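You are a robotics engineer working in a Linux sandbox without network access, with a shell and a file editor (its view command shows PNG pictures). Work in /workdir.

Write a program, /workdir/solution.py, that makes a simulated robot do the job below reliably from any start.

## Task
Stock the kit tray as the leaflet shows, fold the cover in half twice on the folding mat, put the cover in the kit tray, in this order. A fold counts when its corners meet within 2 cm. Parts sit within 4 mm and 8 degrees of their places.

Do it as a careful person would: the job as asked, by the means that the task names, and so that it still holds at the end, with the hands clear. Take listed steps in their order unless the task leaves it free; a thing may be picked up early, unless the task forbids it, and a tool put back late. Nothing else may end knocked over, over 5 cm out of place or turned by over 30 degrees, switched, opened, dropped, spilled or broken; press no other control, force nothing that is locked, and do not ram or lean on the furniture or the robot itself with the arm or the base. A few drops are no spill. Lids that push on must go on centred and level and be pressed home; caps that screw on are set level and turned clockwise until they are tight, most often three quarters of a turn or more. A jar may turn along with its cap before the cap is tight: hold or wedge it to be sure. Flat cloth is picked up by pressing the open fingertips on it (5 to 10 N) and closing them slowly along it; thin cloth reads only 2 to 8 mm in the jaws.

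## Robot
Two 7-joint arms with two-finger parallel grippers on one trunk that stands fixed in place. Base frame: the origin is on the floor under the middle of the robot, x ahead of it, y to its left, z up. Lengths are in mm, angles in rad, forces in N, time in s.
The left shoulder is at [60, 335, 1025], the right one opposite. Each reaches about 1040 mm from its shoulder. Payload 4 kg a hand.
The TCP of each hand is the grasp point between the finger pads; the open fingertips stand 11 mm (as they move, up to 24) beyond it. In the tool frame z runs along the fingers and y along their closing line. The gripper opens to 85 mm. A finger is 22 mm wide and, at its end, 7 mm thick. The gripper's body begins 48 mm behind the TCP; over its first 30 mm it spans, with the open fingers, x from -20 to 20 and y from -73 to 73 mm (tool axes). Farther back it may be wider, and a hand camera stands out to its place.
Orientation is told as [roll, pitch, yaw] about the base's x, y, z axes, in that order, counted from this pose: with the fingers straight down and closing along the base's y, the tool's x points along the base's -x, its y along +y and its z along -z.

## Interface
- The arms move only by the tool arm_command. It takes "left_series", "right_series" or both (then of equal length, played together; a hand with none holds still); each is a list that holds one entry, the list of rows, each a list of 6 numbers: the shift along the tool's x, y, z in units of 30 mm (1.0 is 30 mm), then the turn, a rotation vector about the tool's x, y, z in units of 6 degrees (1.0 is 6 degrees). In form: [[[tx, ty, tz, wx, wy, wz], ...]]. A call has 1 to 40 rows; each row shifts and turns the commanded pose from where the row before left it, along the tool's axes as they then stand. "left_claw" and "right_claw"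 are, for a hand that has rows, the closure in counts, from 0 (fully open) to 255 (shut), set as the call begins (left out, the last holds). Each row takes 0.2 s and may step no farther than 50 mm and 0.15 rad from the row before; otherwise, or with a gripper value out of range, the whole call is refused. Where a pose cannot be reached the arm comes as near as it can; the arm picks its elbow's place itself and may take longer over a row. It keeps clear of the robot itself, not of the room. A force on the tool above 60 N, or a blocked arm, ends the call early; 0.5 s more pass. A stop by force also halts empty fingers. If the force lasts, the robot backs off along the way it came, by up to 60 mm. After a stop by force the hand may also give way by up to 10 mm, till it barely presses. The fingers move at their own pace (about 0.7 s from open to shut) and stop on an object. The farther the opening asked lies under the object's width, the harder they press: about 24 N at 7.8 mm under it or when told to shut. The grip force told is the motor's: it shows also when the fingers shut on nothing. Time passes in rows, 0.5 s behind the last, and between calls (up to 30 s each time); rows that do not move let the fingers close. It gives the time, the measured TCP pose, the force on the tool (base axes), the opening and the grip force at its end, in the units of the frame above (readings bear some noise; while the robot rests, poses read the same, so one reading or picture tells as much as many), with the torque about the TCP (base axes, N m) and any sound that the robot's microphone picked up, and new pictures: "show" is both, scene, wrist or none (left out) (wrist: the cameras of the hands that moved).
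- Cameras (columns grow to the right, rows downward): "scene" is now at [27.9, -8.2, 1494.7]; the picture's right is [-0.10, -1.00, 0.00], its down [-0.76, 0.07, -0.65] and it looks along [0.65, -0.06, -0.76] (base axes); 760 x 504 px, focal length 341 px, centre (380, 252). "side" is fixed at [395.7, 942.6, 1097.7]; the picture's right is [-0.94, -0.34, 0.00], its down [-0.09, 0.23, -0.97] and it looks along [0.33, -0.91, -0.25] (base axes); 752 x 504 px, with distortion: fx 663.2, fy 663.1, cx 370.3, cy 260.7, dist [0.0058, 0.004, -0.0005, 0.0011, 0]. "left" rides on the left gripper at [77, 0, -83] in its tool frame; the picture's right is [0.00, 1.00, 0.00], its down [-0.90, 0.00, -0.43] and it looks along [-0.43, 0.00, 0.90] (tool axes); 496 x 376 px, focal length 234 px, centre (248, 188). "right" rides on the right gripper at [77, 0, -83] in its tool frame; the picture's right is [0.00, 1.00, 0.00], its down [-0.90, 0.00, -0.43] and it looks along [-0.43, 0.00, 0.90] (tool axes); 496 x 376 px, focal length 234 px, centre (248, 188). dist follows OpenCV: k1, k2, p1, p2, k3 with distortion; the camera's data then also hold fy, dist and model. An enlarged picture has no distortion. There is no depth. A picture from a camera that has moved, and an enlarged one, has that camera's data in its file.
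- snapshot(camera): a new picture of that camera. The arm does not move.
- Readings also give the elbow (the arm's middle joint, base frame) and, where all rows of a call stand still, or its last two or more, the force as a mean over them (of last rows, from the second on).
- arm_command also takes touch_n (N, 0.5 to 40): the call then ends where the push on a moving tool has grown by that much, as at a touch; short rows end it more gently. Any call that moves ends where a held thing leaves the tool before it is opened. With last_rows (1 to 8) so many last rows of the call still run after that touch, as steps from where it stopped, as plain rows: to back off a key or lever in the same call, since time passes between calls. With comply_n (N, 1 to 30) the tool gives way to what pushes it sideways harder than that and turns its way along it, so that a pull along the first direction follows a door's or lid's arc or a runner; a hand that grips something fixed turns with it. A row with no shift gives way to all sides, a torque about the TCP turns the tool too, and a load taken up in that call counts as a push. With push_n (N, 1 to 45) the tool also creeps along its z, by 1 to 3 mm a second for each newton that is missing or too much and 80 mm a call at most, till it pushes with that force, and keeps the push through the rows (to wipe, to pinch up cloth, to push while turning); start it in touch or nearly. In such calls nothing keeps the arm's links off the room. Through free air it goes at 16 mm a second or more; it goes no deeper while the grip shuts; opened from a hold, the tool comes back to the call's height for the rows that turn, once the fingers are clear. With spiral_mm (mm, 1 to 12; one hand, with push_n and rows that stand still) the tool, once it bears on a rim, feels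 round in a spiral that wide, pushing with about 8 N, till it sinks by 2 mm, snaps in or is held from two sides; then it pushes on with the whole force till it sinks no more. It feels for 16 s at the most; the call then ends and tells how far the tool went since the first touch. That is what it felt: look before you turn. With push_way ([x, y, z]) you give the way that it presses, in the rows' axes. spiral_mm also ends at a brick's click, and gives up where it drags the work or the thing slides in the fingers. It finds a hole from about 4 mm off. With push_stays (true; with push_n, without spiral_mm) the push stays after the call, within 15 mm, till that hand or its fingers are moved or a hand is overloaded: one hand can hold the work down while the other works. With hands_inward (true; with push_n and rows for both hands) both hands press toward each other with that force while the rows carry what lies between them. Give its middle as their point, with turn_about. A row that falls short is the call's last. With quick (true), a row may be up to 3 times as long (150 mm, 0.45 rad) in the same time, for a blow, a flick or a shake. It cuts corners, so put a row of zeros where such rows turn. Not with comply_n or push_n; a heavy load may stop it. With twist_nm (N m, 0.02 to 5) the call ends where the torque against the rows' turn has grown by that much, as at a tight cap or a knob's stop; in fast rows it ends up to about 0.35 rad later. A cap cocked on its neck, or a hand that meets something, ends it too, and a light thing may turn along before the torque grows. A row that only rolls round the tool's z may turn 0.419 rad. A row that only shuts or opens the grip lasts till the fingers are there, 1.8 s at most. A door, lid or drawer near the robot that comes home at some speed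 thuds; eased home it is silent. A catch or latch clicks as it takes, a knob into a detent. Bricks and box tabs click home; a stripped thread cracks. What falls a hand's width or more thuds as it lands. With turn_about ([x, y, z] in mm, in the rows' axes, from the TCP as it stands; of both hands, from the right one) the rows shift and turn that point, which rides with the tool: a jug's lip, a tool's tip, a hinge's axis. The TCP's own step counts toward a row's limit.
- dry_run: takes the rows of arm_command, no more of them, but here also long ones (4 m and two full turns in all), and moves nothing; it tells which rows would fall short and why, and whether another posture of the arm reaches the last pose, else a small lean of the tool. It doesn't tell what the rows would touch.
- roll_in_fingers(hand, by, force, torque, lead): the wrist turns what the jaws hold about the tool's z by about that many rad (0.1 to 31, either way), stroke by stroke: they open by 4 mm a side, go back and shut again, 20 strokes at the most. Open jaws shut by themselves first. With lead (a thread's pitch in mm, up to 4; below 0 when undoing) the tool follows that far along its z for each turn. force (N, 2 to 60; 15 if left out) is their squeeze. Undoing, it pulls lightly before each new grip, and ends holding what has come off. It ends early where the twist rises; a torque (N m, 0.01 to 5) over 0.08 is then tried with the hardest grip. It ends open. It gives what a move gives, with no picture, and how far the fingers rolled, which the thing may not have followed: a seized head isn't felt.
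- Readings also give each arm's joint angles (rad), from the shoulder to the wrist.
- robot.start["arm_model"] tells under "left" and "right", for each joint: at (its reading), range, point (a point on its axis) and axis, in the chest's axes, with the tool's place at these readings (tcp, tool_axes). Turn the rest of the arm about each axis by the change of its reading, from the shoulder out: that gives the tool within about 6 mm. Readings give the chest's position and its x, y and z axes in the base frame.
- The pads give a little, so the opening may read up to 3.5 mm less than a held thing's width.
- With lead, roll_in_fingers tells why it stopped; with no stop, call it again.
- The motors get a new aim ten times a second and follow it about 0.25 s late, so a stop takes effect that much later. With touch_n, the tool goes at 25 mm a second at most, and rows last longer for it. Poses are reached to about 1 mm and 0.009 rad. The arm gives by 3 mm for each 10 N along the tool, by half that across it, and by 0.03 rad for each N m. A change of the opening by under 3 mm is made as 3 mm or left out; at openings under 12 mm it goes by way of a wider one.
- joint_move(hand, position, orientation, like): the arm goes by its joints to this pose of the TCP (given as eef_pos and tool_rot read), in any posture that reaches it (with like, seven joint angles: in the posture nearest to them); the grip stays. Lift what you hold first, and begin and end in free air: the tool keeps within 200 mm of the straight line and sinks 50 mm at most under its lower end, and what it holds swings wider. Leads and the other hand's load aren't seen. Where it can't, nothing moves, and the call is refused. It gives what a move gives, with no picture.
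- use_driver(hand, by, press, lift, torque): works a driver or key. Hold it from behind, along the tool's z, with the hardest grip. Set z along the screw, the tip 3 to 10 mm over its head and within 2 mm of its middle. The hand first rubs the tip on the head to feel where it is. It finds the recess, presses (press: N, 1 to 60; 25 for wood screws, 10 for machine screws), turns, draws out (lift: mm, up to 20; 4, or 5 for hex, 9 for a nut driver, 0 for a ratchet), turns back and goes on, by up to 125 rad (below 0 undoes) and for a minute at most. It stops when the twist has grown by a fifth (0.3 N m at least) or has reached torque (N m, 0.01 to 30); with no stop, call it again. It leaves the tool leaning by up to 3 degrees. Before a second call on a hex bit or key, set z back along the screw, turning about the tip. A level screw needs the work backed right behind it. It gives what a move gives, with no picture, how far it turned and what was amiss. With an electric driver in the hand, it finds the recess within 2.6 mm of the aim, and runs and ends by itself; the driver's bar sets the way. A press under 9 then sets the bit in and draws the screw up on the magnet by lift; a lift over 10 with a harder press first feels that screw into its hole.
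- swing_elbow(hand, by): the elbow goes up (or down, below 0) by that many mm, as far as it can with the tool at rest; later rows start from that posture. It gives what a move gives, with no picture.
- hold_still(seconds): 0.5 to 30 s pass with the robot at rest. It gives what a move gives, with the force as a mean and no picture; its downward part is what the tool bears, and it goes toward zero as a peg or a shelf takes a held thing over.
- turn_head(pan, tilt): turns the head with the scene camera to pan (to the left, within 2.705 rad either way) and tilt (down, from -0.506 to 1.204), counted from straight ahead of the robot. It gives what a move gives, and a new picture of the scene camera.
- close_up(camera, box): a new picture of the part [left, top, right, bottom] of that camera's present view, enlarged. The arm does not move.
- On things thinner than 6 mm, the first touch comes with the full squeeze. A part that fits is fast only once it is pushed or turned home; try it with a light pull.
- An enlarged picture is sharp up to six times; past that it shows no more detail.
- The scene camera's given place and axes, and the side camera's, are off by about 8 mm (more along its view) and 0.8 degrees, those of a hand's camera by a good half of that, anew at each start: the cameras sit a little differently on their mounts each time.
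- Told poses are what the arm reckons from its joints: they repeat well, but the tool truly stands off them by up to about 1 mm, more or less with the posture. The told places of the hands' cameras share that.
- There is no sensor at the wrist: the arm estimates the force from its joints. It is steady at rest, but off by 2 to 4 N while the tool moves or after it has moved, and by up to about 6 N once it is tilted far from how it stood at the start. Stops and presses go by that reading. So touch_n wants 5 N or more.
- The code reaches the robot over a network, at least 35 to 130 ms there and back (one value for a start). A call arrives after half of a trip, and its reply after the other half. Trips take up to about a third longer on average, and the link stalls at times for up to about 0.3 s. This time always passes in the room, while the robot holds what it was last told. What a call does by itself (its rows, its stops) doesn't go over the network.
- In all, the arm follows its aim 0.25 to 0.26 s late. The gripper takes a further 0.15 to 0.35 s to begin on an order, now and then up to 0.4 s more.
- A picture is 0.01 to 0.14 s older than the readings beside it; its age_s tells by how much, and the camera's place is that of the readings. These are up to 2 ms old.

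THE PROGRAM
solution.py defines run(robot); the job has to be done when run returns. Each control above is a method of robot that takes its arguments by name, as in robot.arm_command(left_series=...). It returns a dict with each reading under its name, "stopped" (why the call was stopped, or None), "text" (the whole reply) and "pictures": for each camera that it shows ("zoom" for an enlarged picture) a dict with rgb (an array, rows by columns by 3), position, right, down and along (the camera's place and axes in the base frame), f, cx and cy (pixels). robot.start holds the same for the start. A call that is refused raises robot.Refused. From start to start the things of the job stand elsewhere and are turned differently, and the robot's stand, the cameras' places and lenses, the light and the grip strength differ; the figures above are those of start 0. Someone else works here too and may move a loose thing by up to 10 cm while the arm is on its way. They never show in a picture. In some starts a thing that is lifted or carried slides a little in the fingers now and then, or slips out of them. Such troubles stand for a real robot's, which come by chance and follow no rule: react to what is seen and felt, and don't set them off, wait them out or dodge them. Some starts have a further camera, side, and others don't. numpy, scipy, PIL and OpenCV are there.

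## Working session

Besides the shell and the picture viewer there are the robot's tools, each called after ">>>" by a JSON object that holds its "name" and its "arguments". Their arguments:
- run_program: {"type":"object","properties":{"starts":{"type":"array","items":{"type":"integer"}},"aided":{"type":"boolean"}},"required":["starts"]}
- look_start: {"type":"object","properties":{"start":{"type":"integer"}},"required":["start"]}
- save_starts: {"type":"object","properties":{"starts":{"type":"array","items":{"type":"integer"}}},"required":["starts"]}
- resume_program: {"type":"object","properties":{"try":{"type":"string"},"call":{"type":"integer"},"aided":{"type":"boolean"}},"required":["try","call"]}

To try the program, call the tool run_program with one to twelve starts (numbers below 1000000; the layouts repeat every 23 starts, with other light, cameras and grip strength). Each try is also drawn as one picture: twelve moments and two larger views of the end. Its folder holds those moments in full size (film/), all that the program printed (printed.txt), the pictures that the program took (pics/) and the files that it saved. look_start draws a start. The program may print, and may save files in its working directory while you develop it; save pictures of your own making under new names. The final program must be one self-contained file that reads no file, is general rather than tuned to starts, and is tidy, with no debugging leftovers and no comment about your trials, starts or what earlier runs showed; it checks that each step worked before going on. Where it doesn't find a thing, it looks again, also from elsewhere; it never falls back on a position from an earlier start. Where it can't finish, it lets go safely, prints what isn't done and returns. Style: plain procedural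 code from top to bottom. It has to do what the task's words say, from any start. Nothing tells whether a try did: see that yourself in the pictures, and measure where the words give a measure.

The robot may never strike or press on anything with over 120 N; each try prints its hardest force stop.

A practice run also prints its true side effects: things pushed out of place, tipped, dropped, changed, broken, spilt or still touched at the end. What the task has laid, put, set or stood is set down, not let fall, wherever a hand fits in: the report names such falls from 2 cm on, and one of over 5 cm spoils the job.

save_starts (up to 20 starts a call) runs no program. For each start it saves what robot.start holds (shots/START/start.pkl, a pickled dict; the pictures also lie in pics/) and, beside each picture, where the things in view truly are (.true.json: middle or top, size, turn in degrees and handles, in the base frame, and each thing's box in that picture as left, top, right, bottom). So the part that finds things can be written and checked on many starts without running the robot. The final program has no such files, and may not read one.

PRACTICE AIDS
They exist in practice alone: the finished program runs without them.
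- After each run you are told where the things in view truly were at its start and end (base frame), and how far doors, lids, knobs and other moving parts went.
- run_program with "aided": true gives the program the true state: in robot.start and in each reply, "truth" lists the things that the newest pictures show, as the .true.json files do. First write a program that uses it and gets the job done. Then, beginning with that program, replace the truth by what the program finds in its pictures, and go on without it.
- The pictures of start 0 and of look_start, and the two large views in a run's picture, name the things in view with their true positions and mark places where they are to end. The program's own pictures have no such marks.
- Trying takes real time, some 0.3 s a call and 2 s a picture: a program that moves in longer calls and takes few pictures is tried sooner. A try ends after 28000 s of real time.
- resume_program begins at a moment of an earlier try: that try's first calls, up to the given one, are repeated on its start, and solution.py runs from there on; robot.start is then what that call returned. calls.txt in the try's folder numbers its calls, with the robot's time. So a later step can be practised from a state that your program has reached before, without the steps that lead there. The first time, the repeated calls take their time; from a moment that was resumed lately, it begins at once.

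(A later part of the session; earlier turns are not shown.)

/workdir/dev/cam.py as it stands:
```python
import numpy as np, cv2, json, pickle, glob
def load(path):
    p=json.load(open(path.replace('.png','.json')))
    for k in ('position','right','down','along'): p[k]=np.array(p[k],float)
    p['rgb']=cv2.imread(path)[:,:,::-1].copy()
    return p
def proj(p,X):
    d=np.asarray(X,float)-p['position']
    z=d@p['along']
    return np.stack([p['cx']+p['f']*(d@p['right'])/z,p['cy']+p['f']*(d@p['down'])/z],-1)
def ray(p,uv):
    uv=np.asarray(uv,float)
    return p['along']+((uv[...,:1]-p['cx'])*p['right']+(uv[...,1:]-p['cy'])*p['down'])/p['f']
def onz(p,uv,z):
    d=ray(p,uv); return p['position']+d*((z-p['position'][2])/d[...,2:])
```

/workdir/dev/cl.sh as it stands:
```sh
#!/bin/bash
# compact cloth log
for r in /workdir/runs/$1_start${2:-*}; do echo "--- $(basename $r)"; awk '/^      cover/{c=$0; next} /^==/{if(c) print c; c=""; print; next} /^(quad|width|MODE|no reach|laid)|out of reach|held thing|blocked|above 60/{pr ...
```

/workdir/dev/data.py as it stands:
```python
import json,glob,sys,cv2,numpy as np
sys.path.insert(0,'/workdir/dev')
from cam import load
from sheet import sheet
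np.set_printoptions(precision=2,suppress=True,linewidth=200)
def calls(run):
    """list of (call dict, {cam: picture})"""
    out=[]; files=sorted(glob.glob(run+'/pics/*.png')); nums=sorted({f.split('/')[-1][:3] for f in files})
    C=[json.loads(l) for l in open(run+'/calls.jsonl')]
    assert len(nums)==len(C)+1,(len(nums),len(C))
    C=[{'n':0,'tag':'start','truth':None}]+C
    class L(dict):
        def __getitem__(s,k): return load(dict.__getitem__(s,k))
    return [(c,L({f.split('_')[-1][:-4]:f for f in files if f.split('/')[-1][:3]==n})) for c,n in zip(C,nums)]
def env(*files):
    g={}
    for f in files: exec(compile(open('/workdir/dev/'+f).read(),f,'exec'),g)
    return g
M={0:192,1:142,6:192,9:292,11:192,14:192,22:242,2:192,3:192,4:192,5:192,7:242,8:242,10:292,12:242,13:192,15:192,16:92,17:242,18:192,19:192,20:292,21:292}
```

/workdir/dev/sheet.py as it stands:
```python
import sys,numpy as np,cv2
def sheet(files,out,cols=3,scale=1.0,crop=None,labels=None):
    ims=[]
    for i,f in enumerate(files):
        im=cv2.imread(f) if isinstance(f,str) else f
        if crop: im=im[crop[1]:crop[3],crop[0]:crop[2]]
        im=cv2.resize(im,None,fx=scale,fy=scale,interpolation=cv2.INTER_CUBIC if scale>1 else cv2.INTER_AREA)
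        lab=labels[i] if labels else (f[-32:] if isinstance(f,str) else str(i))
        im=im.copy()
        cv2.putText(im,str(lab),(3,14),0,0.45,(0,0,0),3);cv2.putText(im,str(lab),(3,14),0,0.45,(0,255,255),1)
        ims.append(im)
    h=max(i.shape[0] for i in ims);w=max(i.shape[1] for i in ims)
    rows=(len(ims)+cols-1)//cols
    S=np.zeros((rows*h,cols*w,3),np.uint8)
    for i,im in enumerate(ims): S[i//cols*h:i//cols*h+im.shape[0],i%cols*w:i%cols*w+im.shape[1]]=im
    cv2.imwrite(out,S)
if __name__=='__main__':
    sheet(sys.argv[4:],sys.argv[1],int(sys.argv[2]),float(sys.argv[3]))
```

```bash
cd /workdir && dev/cl.sh 011 | sed 's/ cover / C/g; s/== //' | cut -c1-420; cd dev; python3 t_pinch.py 011 2>/dev/null; python3 - <<'EOF'
from data import *
F=[];L=[]
for s in (0,1,6,7,9,16,21):
    C=calls('/workdir/runs/011_start%d'%s)
    Z=[(c,p) for c,p in C if 'zoom' in p]
    i=[k for k,(c,p) in enumerate(Z) if c['tag']=='fold 1'][0]
    sel=[Z[i-1]]+[[z for z in Z if z[0]['tag']==t][-1] for t in ('fold 1','fold 2','stow') if any(z[0]['tag']==t for z in Z)]
    sel+=[sel[-1]]*(4-len(sel))
    for c,p in sel: F.append(dict.__getitem__(p,'zoom')); L.append('%d #%d %s'%(s,c['n'],c['tag']))
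sheet(F,'/tmp/a.png',4,0.5,labels=L)
EOF
```

```text
--- 011_start0
MODE (32,21,0.6) (60,36)  C[[776,234,743],[728,108,743],[747,175,790],[626,341,748]] 0.23 803.0 
spread 0 quad [[714,97],[865,194],[636,347],[553,242]] [179.29 275.41 132.99 216.84] ragged 42.7 width 515.2345022417617 laid [([846.1 ,445.56,750.95]),([846.51,-70.97,751.6 ])]  C[[641,239,744],[886,-65,741],[625,110,743],[880,413,743]] 0.51 767.0 
spread 1 quad [[641,94],[876,-105],[904,413],[690,269]] [308.69 519.97 257.78 182.2 ] ragged 37.5 width 385.4192639508993 laid [([846.91,354.66,752.34]),([845.46,-31.3 ,754.11])]  C[[526,379,743],[515,-37,743],[867,-43,748],[872,361,759]] 0.97 759.0 
spread 2 quad [[507,-37],[859,-41],[884,358],[522,378]] [351.58 400.85 362.23 415.99] ragged 13.4 
fold 1 laid [([833.76,347.19,753.14]),([819.44,-19.96,756.77])] quad [[678,-42],[858,-50],[878,364],[695,372]] [180.3 416.42 182.85 415.41] ragged 11.0  C[[858,344,761],[810,-31,748],[853,-51,749],[861,365,761]] 0.51 772.0 
fold 2 laid [([793.78, 2.03,756.79])] quad [[681,-42],[844,-50],[918,263],[684,161]] [163.33 322.9 256.15 203.86] ragged 30.9  C[[825,-31,744],[797,-35,746],[853,-51,747],[929,198,743]] 0.35 776.0 
stow laid [([ 817.11,-417.36, 755.98])]  C[[844,-83,756],[857,-475,756],[870,-427,753],[948,-148,741]] 0.37 791.0 
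--- 011_start1
MODE (36,9,0.6) (44,28)  C[[754,195,743],[732,60,743],[674,114,801],[604,206,743]] 0.2 816.0 
spread 0 quad [[683,-10],[816,134],[710,245],[569,182]] [197.24 153.28 155.1 223.65] ragged 36.6 width 362.97913942106027 laid [([846.58,293.95,752.24]),([846.51,-72.61,756.56])]  C[[837,-65,758],[523,149,754],[684,262,743],[766,242,744]] 0.66 766.0 
spread 1 quad [[510,141],[853,-77],[903,311],[659,350]] [405.98 392.18 247.35 256.48] ragged 11.7 width 363.4662108025406 laid [([845.06,293.51,754.13]),([844.98,-71.63,758.15])]  C[[870,-61,757],[873,306,743],[517,308,743],[540,-107,743]] 0.94 762.0 
spread 2 quad [[524,-111],[870,-69],[866,308],[511,305]] [348.26 378.56 355.55 417.25] ragged 18.8 width 375.36686502197995 laid [([845.39,299.32,755.24]),([845.59,-78.29,756.67])]  C[[524,-99,757],[524,306,754],[871,313,748],[866,-89,762]] 0.96 762.0 
spread 3 quad [[516,-105],[873,-97],[871,306],[513,309]] [357.87 403.91 357.93 414.88] ragged 11.2 
fold 1 laid [([830.32,285.38,753.65]),([828.39,-74.88,757.05])] quad [[687,-100],[864,-101],[876,309],[693,317]] [176.07 411.14 182.5 417.8 ] ragged 8.8  C[[857,-85,753],[867,292,751],[873,314,747],[855,-91,762]] 0.49 762.0 
fold 2 laid [([797.77,-60.53,761.42])] quad [[688,-99],[836,-101],[960,239],[689,100]] [148.07 362.69 304.42 199.99] ragged 52.8  C[[853,-95,752],[790,-20,760],[946,141,747],[857,-93,761]] 0.35 781.0 
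stow laid [([ 816.48,-492.71, 759.53])]  C[[850,-450,753],[775,-145,745],[900,-127,745],[848,-450,751]] 0.43 782.0 
--- 011_start16
MODE (36,9,0.6) (44,28)  C[[756,109,744],[692,-17,743],[668,51,795],[538,203,743]] 0.29 802.0 
spread 0 quad [[511,0],[824,-16],[714,180],[533,195]] [313.3 225.81 181.54 195.97] ragged 44.7 width 500.40618361176746 laid [([847.64,337.22,751.5 ]),([ 845.64,-163.07, 750.35])]  C[[612,98,743],[888,-167,765],[629,49,745],[854,353,744]] 0.51 765.0 
spread 1 quad [[835,-132],[892,-172],[859,376],[597,83]] [ 69.34 549.79 392.78 321.24] ragged 26.7 width 328.7844437784727 laid [([898.77,192.03,756.09]),([ 898.72,-137.1 , 756.11])]  C[[916,-147,743],[503,-120,751],[531,231,745],[924,191,761]] 0.97 761.0 
spread 2 quad [[492,-124],[903,-147],[934,189],[528,228]] [411.1 338.83 407.97 355.17] ragged 15.2 width 320.00822079619246 laid [([898.97,186.76,756.27]),([ 898.74,-133.4 , 755.96])]  C[[518,-166,749],[928,-141,749],[924,198,748],[512,191,743]] 0.97 758.0 
spread 3 quad [[514,-164],[937,-148],[924,194],[509,190]] [423.11 344.01 415.43 354.87] ragged 6.9 width 318.6159853961369 laid [([897.72,188.73,754.66]),([ 897.84,-132.26, 755.67])]  C[[931,-147,743],[519,-146,754],[514,204,748],[919,202,759]] 0.99 759.0 
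spread 4 quad [[513,-151],[932,-146],[932,201],[511,203]] [419.49 348.14 421.61 355.39] ragged 7.8 
fold 1 laid [([890.08,185.89,758.11]),([ 894.73,-123.74, 758.12])] quad [[730,-151],[944,-155],[947,207],[721,202]] [213.38 363.51 225.89 354.48] ragged 10.3  C[[918,-148,743],[930,-150,757],[942,196,748],[914,207,749]] 0.52 765.0 
fold 2  
--- 011_start21
MODE (36,9,0.6) (60,36)  C[[758,374,743],[680,270,743],[698,325,791],[619,486,743]] 0.22 803.0 
spread 0 quad [[637,262],[777,291],[762,464],[566,541]] [142.1 173.17 210.57 287.7 ] ragged 41.4 width 458.6880494806838 laid [([845.74,518.1 ,755.64]),([847.53, 56.4 ,755.06])]  C[[599,337,743],[871,70,752],[643,310,746],[807,505,751]] 0.5 773.0 
spread 1 quad [[882,53],[882,530],[806,553],[602,337]] [476.54 79.55 296.19 398.23] ragged 23.7 width 359.43400597142687 laid [([846.12,441.82,753.8 ]),([846.72, 81.59,760.75])]  C[[870,456,756],[867,88,754],[576,32,743],[521,442,749]] 0.9 771.0 
spread 2 quad [[565,30],[874,98],[878,457],[499,440]] [316.14 358.47 379.21 414.81] ragged 27.2 width 384.2134715523999 laid [([846.29,454.5 ,753.7 ]),([845.95, 70.61,759.7 ])]  C[[520,471,743],[532,60,743],[876,59,750],[874,463,743]] 0.98 756.0 
spread 3 quad [[519,53],[878,63],[868,468],[514,468]] [358.39 405.72 353.51 414.93] ragged 13.2 
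fold 1 laid [([825.38,455.67,755.03]),([838.89, 86.12,763.62])] quad [[695,54],[873,61],[857,473],[681,472]] [178.47 413.11 176.18 418.31] ragged 14.2  C[[848,471,760],[867,82,753],[868,58,743],[861,471,743]] 0.51 761.0 
fold 2 laid [([805.81, 95.47,757.1 ])] quad [[707,63],[863,63],[888,348],[685,259]] [155.86 286.14 221.43 196.8 ] ragged 22.0  C[[817,94,746],[864,88,753],[866,62,743],[892,304,748]] 0.3 778.0 
stow  
--- 011_start5
MODE (32,21,0.6) (60,36)  C[[768,279,743],[693,167,743],[706,221,779],[645,421,743]] 0.24 810.0 
spread 0 quad [[578,318],[696,50],[797,326],[626,422]] [292.49 293.25 195.97 114.52] ragged 74.4 width 502.6293031088628 laid [([845.39,438.3 ,750.62]),([845.02,-63.8 ,755.43])]  C[[616,253,743],[870,-48,743],[641,114,743],[872,442,743]] 0.52 770.0 
spread 1 quad [[736,37],[879,-83],[881,443],[619,255]] [186.71 526.4 321.96 248.04] ragged 47.7  C[[616,253,743],[870,-49,743],[643,114,743],[881,423,743]] 0.52 771.0 
spread 2 quad [[737,40],[882,-84],[884,445],[619,255]] [191.03 529.97 326.3 245.09] ragged 48.1 width 389.64394960397453 laid [([844.93,355.79,751.84]),([845.8 ,-32.37,755.86])]  C[[872,368,753],[887,-26,762],[621,93,743],[523,311,743]] 0.78 762.0 
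spread 3 quad [[581,9],[887,-10],[882,371],[514,312]] [306.77 381.72 372.88 310.15] ragged 22.2 width 273.949884079888 laid [([845.74,298.83,753.03]),([845.36, 25.92,758.57])]  C[[523,307,746],[546,9,761],[818,69,747],[861,311,758]] 0.81 772.0 
spread 4 quad [[535,-47],[878,-17],[879,312],[514,305]] [344. 330.01 364.37 353.69] ragged 16.7 width 319.8759772473214 laid [([896.97,288.46,756.32]),([896.39,-34.11,759.41])]  C[[933,302,751],[929,9,743],[577,17,743],[582,310,743]] 0.83 757.0 
spread 5 quad [[570,-41],[912,-44],[943,301],[578,312]] [341.74 347.21 366. 353.58] ragged 19.6 width 315.0541481637656 laid [([896.28,288.04,754.79]),([896.83,-32.5 ,758.34])]  C[[577,327,748],[572,7,755],[906,8,748],[914,301,758]] 0.86 758.0 
--- 011_start6
MODE (36,9,0.6) (44,28)  C[[763,180,743],[676,77,743],[688,103,776],[675,334,743]] 0.24 808.0 
spread 0 quad [[698,42],[806,167],[664,341],[529,162]] [165.92 224.19 224.74 206.94] ragged 26.8 width 499.5299147578773 laid [([846.42,436.32,752.02]),([846.32,-63.8 ,754.39])]  C[[631,177,743],[840,-76,741],[593,127,745],[885,398,748]] 0.52 768.0 
spread 1 quad [[805,-101],[869,-87],[887,404],[583,139]] [ 65.73 491.93 403.9 327.44] ragged 20.2 width 381.30341417312115 laid [([847.27,351.91,751.91]),([846.77,-29.54,756.29])]  C[[560,379,743],[539,-35,752],[853,-46,749],[869,356,758]] 0.9 758.0 
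spread 2 quad [[530,-38],[858,-44],[870,350],[554,380]] [327.89 395.06 317.02 420.11] ragged 26.3 width 381.592853798295 laid [([846.86,351.82,752.85]),([847.31,-30.3 ,756.33])]  C[[876,363,752],[865,-44,743],[508,-41,743],[523,376,743]] 0.98 755.0 
spread 3 quad [[503,-39],[856,-45],[870,361],[520,377]] [353.15 407.28 350.71 416.62] ragged 13.6 
fold 1 laid [([829.58,349.24,753.96]),([813.97,-21.91,757.17])] quad [[673,-40],[844,-47],[869,367],[688,374]] [171.09 415.72 180.83 415.08] ragged 13.7  C[[861,371,750],[850,-44,743],[842,-36,761],[843,364,761]] 0.51 761.0 
fold 2 laid [([783.87, -3.7 ,757.14])] quad [[673,-40],[810,-46],[960,304],[680,163]] [137.07 381.09 313.74 203.94] ragged 59.4  C[[930,198,746],[850,-44,743],[844,-38,760],[810,-6,745]] 0.35 779.0 
stow laid [([ 816.51,-447.47, 756.98])]  C[[791,-76,742],[807,-344,745],[854,-419,745],[857,-128,742]] 0.37 784.0 
--- 011_start7
MODE (32,21,0.6) (44,28)  C[[785,289,743],[751,159,743],[726,219,788],[634,323,743]] 0.21 811.0 
spread 0 quad [[564,288],[708,130],[838,227],[753,371]] [213.82 162.21 167.37 206.02] ragged 21.6 width 393.4587117974066 laid [([846.15,405.85,749.73]),([846. , 14.36,751.28])]  C[[873,21,747],[514,214,743],[690,522,741],[720,321,743]] 0.74 761.0 
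spread 1 quad [[510,218],[883,13],[866,424],[686,518]] [424.66 411.69 202.89 348.09] ragged 16.0 width 377.2255073495831 laid [([845.96,399.64,751.55]),([844.95, 21.15,756.18])]  C[[870,12,758],[865,416,757],[519,421,743],[523,5,743]] 0.97 758.0 
spread 2 quad [[515,7],[866,10],[873,412],[515,419]] [350.69 401.67 358.11 411.92] ragged 15.1 
fold 1 laid [([826.55,398.48,752.08]),([825.71, 25.59,759.55])] quad [[684,0],[856,1],[866,416],[682,415]] [171.79 414.25 184.37 415.19] ragged 15.5  C[[858,4,748],[854,417,755],[849,413,749],[853,23,759]] 0.5 759.0 
fold 2 laid [([791.88, 49.68,755.12])] quad [[702,0],[853,1],[872,315],[677,211]] [151.04 314.22 220.94 212.42] ragged 29.9  C[[858,4,748],[903,278,743],[838,29,762],[853,23,759]] 0.34 783.0 
stow laid [([ 816.03,-383.65, 756.81])]  C[[804,-272,745],[725,39,746],[941,-26,741],[791,-315,764]] 0.41 782.0 
--- 011_start9
MODE (32,21,0.6) (44,28)  C[[793,312,743],[772,178,743],[733,254,792],[623,354,743]] 0.23 807.0 
spread 0 quad [[592,207],[863,164],[798,363],[626,370]] [274.96 208.98 171.55 166.99] ragged 49.7 width 392.14019225512345 laid [([844.8 ,455.66,751.45]),([844.32, 64.6 ,756.83])]  C[[833,60,752],[532,306,743],[784,561,743],[709,337,743]] 0.66 767.0 
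spread 1 quad [[520,305],[849,41],[879,457],[775,557]] [421.85 416.76 144.36 358.15] ragged 32.7 width 361.6361327311691 laid [([845.04,441.09,753.63]),([844.88, 79.65,760.24])]  C[[860,77,758],[867,455,758],[522,475,743],[511,58,744]] 0.97 758.0 
spread 2 quad [[505,59],[849,56],[869,450],[514,472]] [343.61 393.79 355.77 413.89] ragged 21.0 width 379.15146890108934 laid [([844.44,450.4 ,753.23]),([845.2 , 70.4 ,760.15])]  C[[528,49,743],[522,464,743],[864,465,757],[873,61,758]] 0.97 758.0 
spread 3 quad [[522,45],[872,60],[877,461],[515,459]] [350. 401.73 362.5 414.38] ragged 12.6 
fold 1 laid [([853.47,448.37,756.4 ]),([828.77, 80.36,762.33])] quad [[712,57],[873,60],[866,474],[716,473]] [161.26 413.9 149.74 415.53] ragged 21.1  C[[825,68,777],[864,461,748],[859,480,744],[862,63,760]] 0.44 779.0 
fold 2 laid [([814.59,109.58,758.03])] quad [[738,60],[886,60],[886,336],[714,262]] [148.18 275.65 187.77 203.21] ragged 25.5  C[[791,71,761],[866,91,748],[907,289,743],[873,63,743]] 0.26 780.0 
stow laid [([ 816.33,-323.44, 758.81])]  C[[781,-340,745],[812,-67,752],[805,46,743],[926,-109,769]] 0.32 817.0 
0 pinches; failed 0
w run n hand lean gap_before gap_after corner(tool) x
[0 0 0 0 0 0 0 0 0]
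```

View /tmp/a.png

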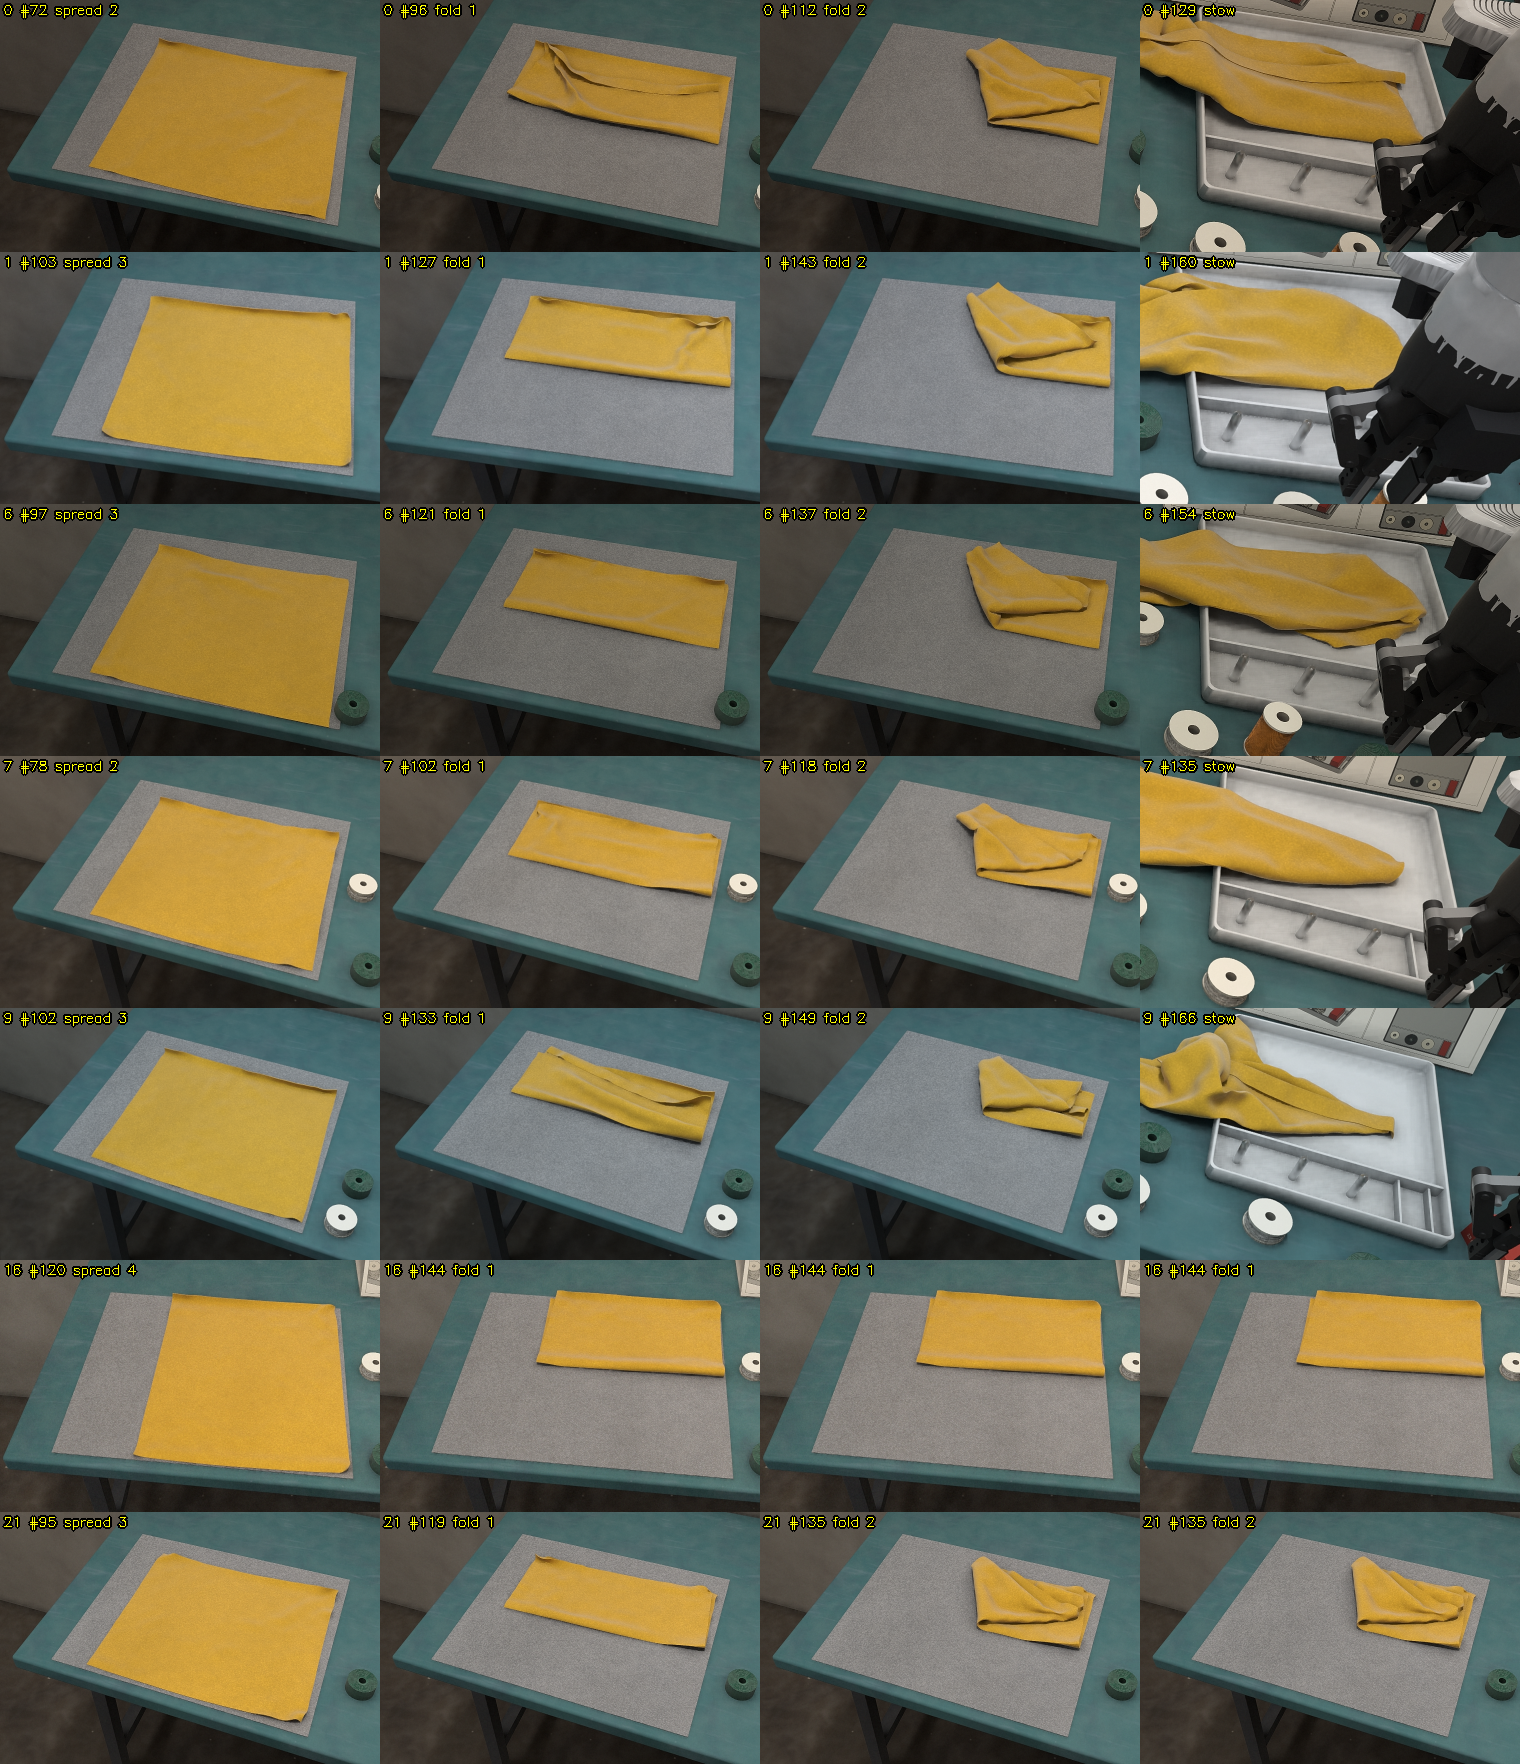

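```bash
cd /workdir; wc -l dev/*.py
```

```text
    41 dev/base0.py
    98 dev/base1.py
    15 dev/cam.py
   373 dev/cloth.py
    19 dev/data.py
    43 dev/dbg.py
    44 dev/exp2.py
    24 dev/exp3.py
    11 dev/exp4.py
    25 dev/exp5.py
    57 dev/exp_common.py
    37 dev/head.py
    19 dev/kin.py
   184 dev/motion.py
    18 dev/sheet.py
   278 dev/stock.py
    72 dev/survey.py
    24 dev/t_ba.py
    18 dev/t_box.py
    18 dev/t_box2.py
    23 dev/t_cal.py
    19 dev/t_coarse.py
    18 dev/t_col.py
    17 dev/t_fing.py
    35 dev/t_mock.py
    27 dev/t_peg.py
    13 dev/t_pick.py
    25 dev/t_pinch.py
    20 dev/t_pinch2.py
    20 dev/t_plan.py
    16 dev/t_red.py
    11 dev/t_sheet.py
    14 dev/t_tips.py
    23 dev/t_tray.py
   319 dev/vision.py
  2018 total
```

```bash
cd /workdir; cat dev/head.py dev/motion.py dev/dbg.py
```

```text
"""Stock the kit tray, spread the cover, fold it twice and lay it in the tray.

Lengths are in mm, angles in rad. A hand pose is [x, y, z, yaw, lean_x, lean_y], where the lean
points the way in which the fingers tip out of the vertical. A frame on the table is [x, y, yaw].
"""
import cv2
import numpy as np
from scipy.ndimage import minimum_filter1d
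from scipy.optimize import least_squares
from scipy.spatial.transform import Rotation

UP = np.array([0.0, 0.0, 1.0])
HAND_DOWN = np.diag([-1.0, 1.0, -1.0])
SHOULDER = {"left": np.array([60.0, 335.0, 1025.0]), "right": np.array([60.0, -335.0, 1025.0])}
UPPER_ARM, FOREARM, WRIST_TO_TCP = 421.0, 314.4, 309.5
WORKSPACE = (300, -950), (1350, 800)
HANDS, CAMERAS = ("left", "right"), ("left", "right", "scene")

MAT_SIZE, MAT_TOP = np.array([420.0, 500.0]), 2.0
TRAY_SIZE, TRAY_RIM, TRAY_FLOOR = np.array([320.0, 290.0]), 27.2, 4.0
PEG_ROW, PEG_TOP, HOLE = -118.0, 49.5, 6.0
BOX_LENGTH = 70.0
# The tray's walls, ribs and pegs in its own frame: centre x and y, half sizes, height over the table.
TRAY_BLOCKS = np.array([(x, 0, 2, 145, TRAY_RIM) for x in (-158, -78, 158)] + [(0, y, 160, 2, TRAY_RIM) for y in (-143, 143)]
                       + [(PEG_ROW, y, 38, 1.5, 18) for y in (-126, -90)] + [(PEG_ROW, y, 4, 4, PEG_TOP) for y in (108, 36, -36)])
# Width across the jaws, height, and height of the fingertips over the part's foot when it is held.
PARTS = {"spool": (37.0, 66.0, 36.0), "coil": (50.0, 24.0, 9.0), "reel": (50.0, 25.0, 9.0), "box": (30.0, 45.0, 24.0)}
# The leaflet's steps: part, its place along the row of pegs, and its foot's height over the tray's floor.
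KIT = [("spool", 108.0, 0.0), ("coil", 36.0, 0.0), ("reel", -36.0, 0.0),
       ("coil", 36.0, 24.0), ("reel", -36.0, 25.0), ("box", -108.0, 0.0)]
COVER_SIZE = np.array([344.0, 412.0])
# A pinch: how far the jaws open, and how far inside the edge their middle stands.
EDGE_PINCH = 36.0, 9.0
CHANCE = np.random.default_rng(1)

now = {}
room = {}


def vec(*values):
    return np.array(values, float)


def norm(v):
    return float(np.linalg.norm(v))


def unit(v):
    return np.asarray(v, float) / max(norm(v), 1e-9)


def heading(angle):
    return vec(np.cos(angle), np.sin(angle))


def bearing(v):
    return float(np.arctan2(v[1], v[0]))


def wrap(angle, period=2 * np.pi):
    return (angle + period / 2) % period - period / 2


def turn(rotvec):
    return cv2.Rodrigues(np.array(rotvec, float))[0]


def axes(pose):
    return turn([pose[5], -pose[4], 0]) @ turn([0, 0, pose[3]]) @ HAND_DOWN


def home_yaw(hand):
    return np.pi if hand == "left" else -np.pi


def measured(hand):
    return (np.array(now[hand + "_eef_pos"], float),
            Rotation.from_euler("xyz", now[hand + "_tool_rot"]).as_matrix() @ HAND_DOWN)


def here(hand):
    place, frame = measured(hand)
    lean = unit(frame[:2, 2]) * np.arccos(np.clip(-frame[2, 2], -1, 1))
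    upright = turn([-lean[1], lean[0], 0]) @ frame
    middle = home_yaw(hand) - np.sign(home_yaw(hand)) * now[hand + "_joint angles"][6]
    return np.r_[place, middle + wrap(bearing(-upright[:, 0]) - middle), lean]


def opening(hand):
    return now[hand + "_gripper_width"]


def tip_length(width):
    return np.sqrt(57.7 ** 2 - (width / 2 - 5.2) ** 2) - 33.0


def counts(width):
    return int(np.clip(round(255 * (1 - width / 85.0)), 0, 255))


def yaw_for(hand, closing):
    return home_yaw(hand) + wrap(closing - np.pi / 2 - home_yaw(hand), np.pi)


def forearm_way(hand, wrist):
    span, along = norm(wrist - SHOULDER[hand]), unit(wrist - SHOULDER[hand])
    at_wrist = np.arccos(np.clip((span ** 2 + FOREARM ** 2 - UPPER_ARM ** 2) / (2 * span * FOREARM), -1, 1))
    return np.cos(at_wrist) * along - np.sin(at_wrist) * unit(UP - along[2] * along)


def within_reach(hand, pose):
    fingers = axes(pose)[:, 2]
    wrist = pose[:3] - WRIST_TO_TCP * fingers
    return 300 < norm(wrist - SHOULDER[hand]) < 722 and forearm_way(hand, wrist) @ fingers > np.cos(1.8)


def reaching(hand, place, yaw, way=None, least=0.0, most=1.4, tip=0.0):
    """The least leaning pose that brings the point this far beyond the TCP to the place, or None."""
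    outward = unit((place - SHOULDER[hand])[:2])
    way = outward if way is None else way * np.copysign(1, way @ outward)
    for lean in np.arange(least, most, 0.02):
        pose = np.r_[place, yaw, lean * way]
        pose[:3] -= tip * axes(pose)[:, 2]
        if within_reach(hand, pose):
            return pose
    return None


def arm_frames(hand, joints):
    model = room["arm_model"][hand]
    frame, shift, points, lines = np.eye(3), np.array(now["chest position"], float), [], []
    for point, axis, change in zip(np.array(model["point"]), model["axis"], joints - np.array(model["at"])):
        points.append(frame @ point + shift)
        lines.append(frame @ axis)
        step = turn(unit(axis) * change)
        shift, frame = shift + frame @ (point - step @ point), frame @ step
    return frame @ model["tcp"] + shift, frame @ np.transpose(model["tool_axes"]), np.array(points), np.array(lines)


def follow(hand, joints, pose):
    for _ in range(3):
        place, frame, points, lines = arm_frames(hand, joints)
        error = np.r_[(pose[:3] - place) / 1000, Rotation.from_matrix(axes(pose) @ frame.T).as_rotvec()]
        jacobian = np.r_[np.cross(lines, place - points).T / 1000, lines.T]
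        joints = joints + jacobian.T @ np.linalg.solve(jacobian @ jacobian.T + 1e-4 * np.eye(6), error)
    return joints


def elbow_sag(hand, joints):
    points = arm_frames(hand, joints)[2]
    along = unit(points[5] - points[1])
    elbow = points[3] - points[1]
    elbow -= (elbow @ along) * along
    return (unit(UP - along[2] * along) * norm(elbow) - elbow)[2], points[3]


def rows_before_elbow_strays(hand, path):
    joints = np.array(now[hand + "_joint angles"], float)
    for done, pose in enumerate(path):
        joints = follow(hand, joints, pose)
        sag, elbow = elbow_sag(hand, joints)
        if sag > 110 or (sag > 8 and elbow[1] < room["wall"] + 120):
            return done
    return len(path)


def note(reply):
    now.update(reply)
    return reply


def rows_along(hand, path):
    place, frame = measured(hand)
    rows = []
    for pose in path:
        spin = Rotation.from_matrix(frame.T @ axes(pose)).as_rotvec()
        rows.append(np.r_[frame.T @ (pose[:3] - place) / 30, np.degrees(spin) / 6].tolist())
        place, frame = pose[:3], axes(pose)
    return rows


def move(robot, goals, step=42.0, rest=0, grip=None, **options):
    goals = {hand: np.atleast_2d(poses) for hand, poses in goals.items()}
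    paths = {hand: [here(hand)] for hand in goals}
    for leg in range(max(len(poses) for poses in goals.values())):
        changes = {hand: poses[min(leg, len(poses) - 1)] - paths[hand][-1] for hand, poses in goals.items()}
        count = 1 + int(max(max(norm(c[:3]) / step, (abs(c[3]) + norm(c[4:])) / 0.135) for c in changes.values()))
        for hand, change in changes.items():
            paths[hand] += list(paths[hand][-1] + np.outer(np.arange(1, count + 1) / count, change))
    paths = {hand: path[1:] + [path[-1]] * rest for hand, path in paths.items()}
    options.update({hand + "_claw": counts(width) for hand, width in (grip or {}).items()})
    raised = False
    while True:
        clear = {hand: rows_before_elbow_strays(hand, path[:40]) for hand, path in paths.items()}
        left = len(next(iter(paths.values())))
        count = min(clear.values())
        if not raised and count < min(left, 40):
            for hand in paths:
                if clear[hand] < min(left, 40) and elbow_sag(hand, now[hand + "_joint angles"])[0] > 3:
                    note(robot.swing_elbow(hand=hand, by=300))
            raised = True
            continue
        count = max(count, 1)
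        series = {hand + "_series": [rows_along(hand, path[:count])] for hand, path in paths.items()}
        if note(robot.arm_command(**series, **options))["stopped"]:
            return False
        if any(norm(here(hand)[:3] - path[count - 1][:3]) > 15 or abs(here(hand)[3] - path[count - 1][3]) > 0.15
               for hand, path in paths.items()):
            return False
        if count == left:
            return True
        paths, raised = {hand: path[count:] for hand, path in paths.items()}, False


def stay(robot, hands, rows, grip=None, **options):
    options.update({hand + "_claw": counts(width) for hand, width in (grip or {}).items()})
    return note(robot.arm_command(**{hand + "_series": [[[0.0] * 6] * rows] for hand in hands}, **options))


def shifted(pose, x=0.0, y=0.0, z=0.0):
    return pose + vec(x, y, z, 0, 0, 0)


import time as _time, pickle as _pickle, json as _json
np.set_printoptions(precision=2, suppress=True, linewidth=220)
_D = {'n': 0, 'truth': {}}
def LOG(*a):
    with open('log.txt', 'a') as f: print(*a, file=f)
def cover():
    return _D['truth'].get('cover')
class Spy:
    def __init__(s, robot):
        s._r = robot; s.start = robot.start; s.Refused = robot.Refused
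        for t in robot.start.get('truth') or []: _D['truth'][t['name']] = t
    def __getattr__(s, name):
        def call(**kw):
            _D['n'] += 1
            r = getattr(s._r, name)(**kw)
            hs = [h for h in ('left', 'right') if h + '_series' in kw or kw.get('hand') == h]
            o = {k: (round(v, 2) if isinstance(v, float) else v) for k, v in kw.items() if not k.endswith('_series') and k != 'push_way'}
            n = [len(kw[k][0]) for k in kw if k.endswith('_series')][:1]
            (hs or name == 'close_up') and LOG('#%d' % _D['n'], r.get('t', ''), name[:5], *n, *['%s=%s' % a for a in o.items()], *['|%s %s r%s F%s w%s e%d' % (h[0], r[h + '_eef_pos'], np.round(r[h + '_tool_rot'], 2).tolist(), r[h + '_force'], r[h + '_gripper_width'], r[h + '_elbow'][1]) for h in hs if h + '_eef_pos' in r])
            if hs:
                for l in r['text'].split('\n'):
                    if not l.startswith(('t:', 'left_', 'right_', 'chest', 'head', 'left joints', 'right joints')): LOG('   !', l)
            for t in r.get('truth') or []: _D['truth'][t['name']] = t
            _D['all'] = r.get('truth')
            if room.get('held') and r.get('truth'):
                pl, fr = measured('right')
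                for t in r['truth']:
                    if t['name'].endswith(room['held']['kind']) and norm(np.array(t['centre']) - pl) < 70: LOG('      inhand', fr.T @ (np.array(t['centre']) - pl), t['centre'], 'tilt', t.get('tilt'))
            c = cover()
            if c and c['own_corners'] != _D.get('lastc'):
                _D['lastc'] = c['own_corners']
                LOG('      cover', np.array(c['own_corners']).astype(int).tolist(), c['lies_open'], c['top_z'])
            if r.get('pictures'):
                with open('calls.jsonl', 'a') as f:
                    print(_json.dumps({'n': _D['n'], 'cams': list(r['pictures']), 'truth': r.get('truth'), 'tag': _D.get('tag'), 'now': {k: v for k, v in {**now, **r}.items() if k.startswith(('left_', 'right_'))}}), file=f)
            return r
        return call
def TAG(*a):
    _D['tag'] = ' '.join(map(str, a)); LOG('==', *a)
def SHOW(robot, *hands):
    for h in hands: robot.snapshot(camera=h)
```

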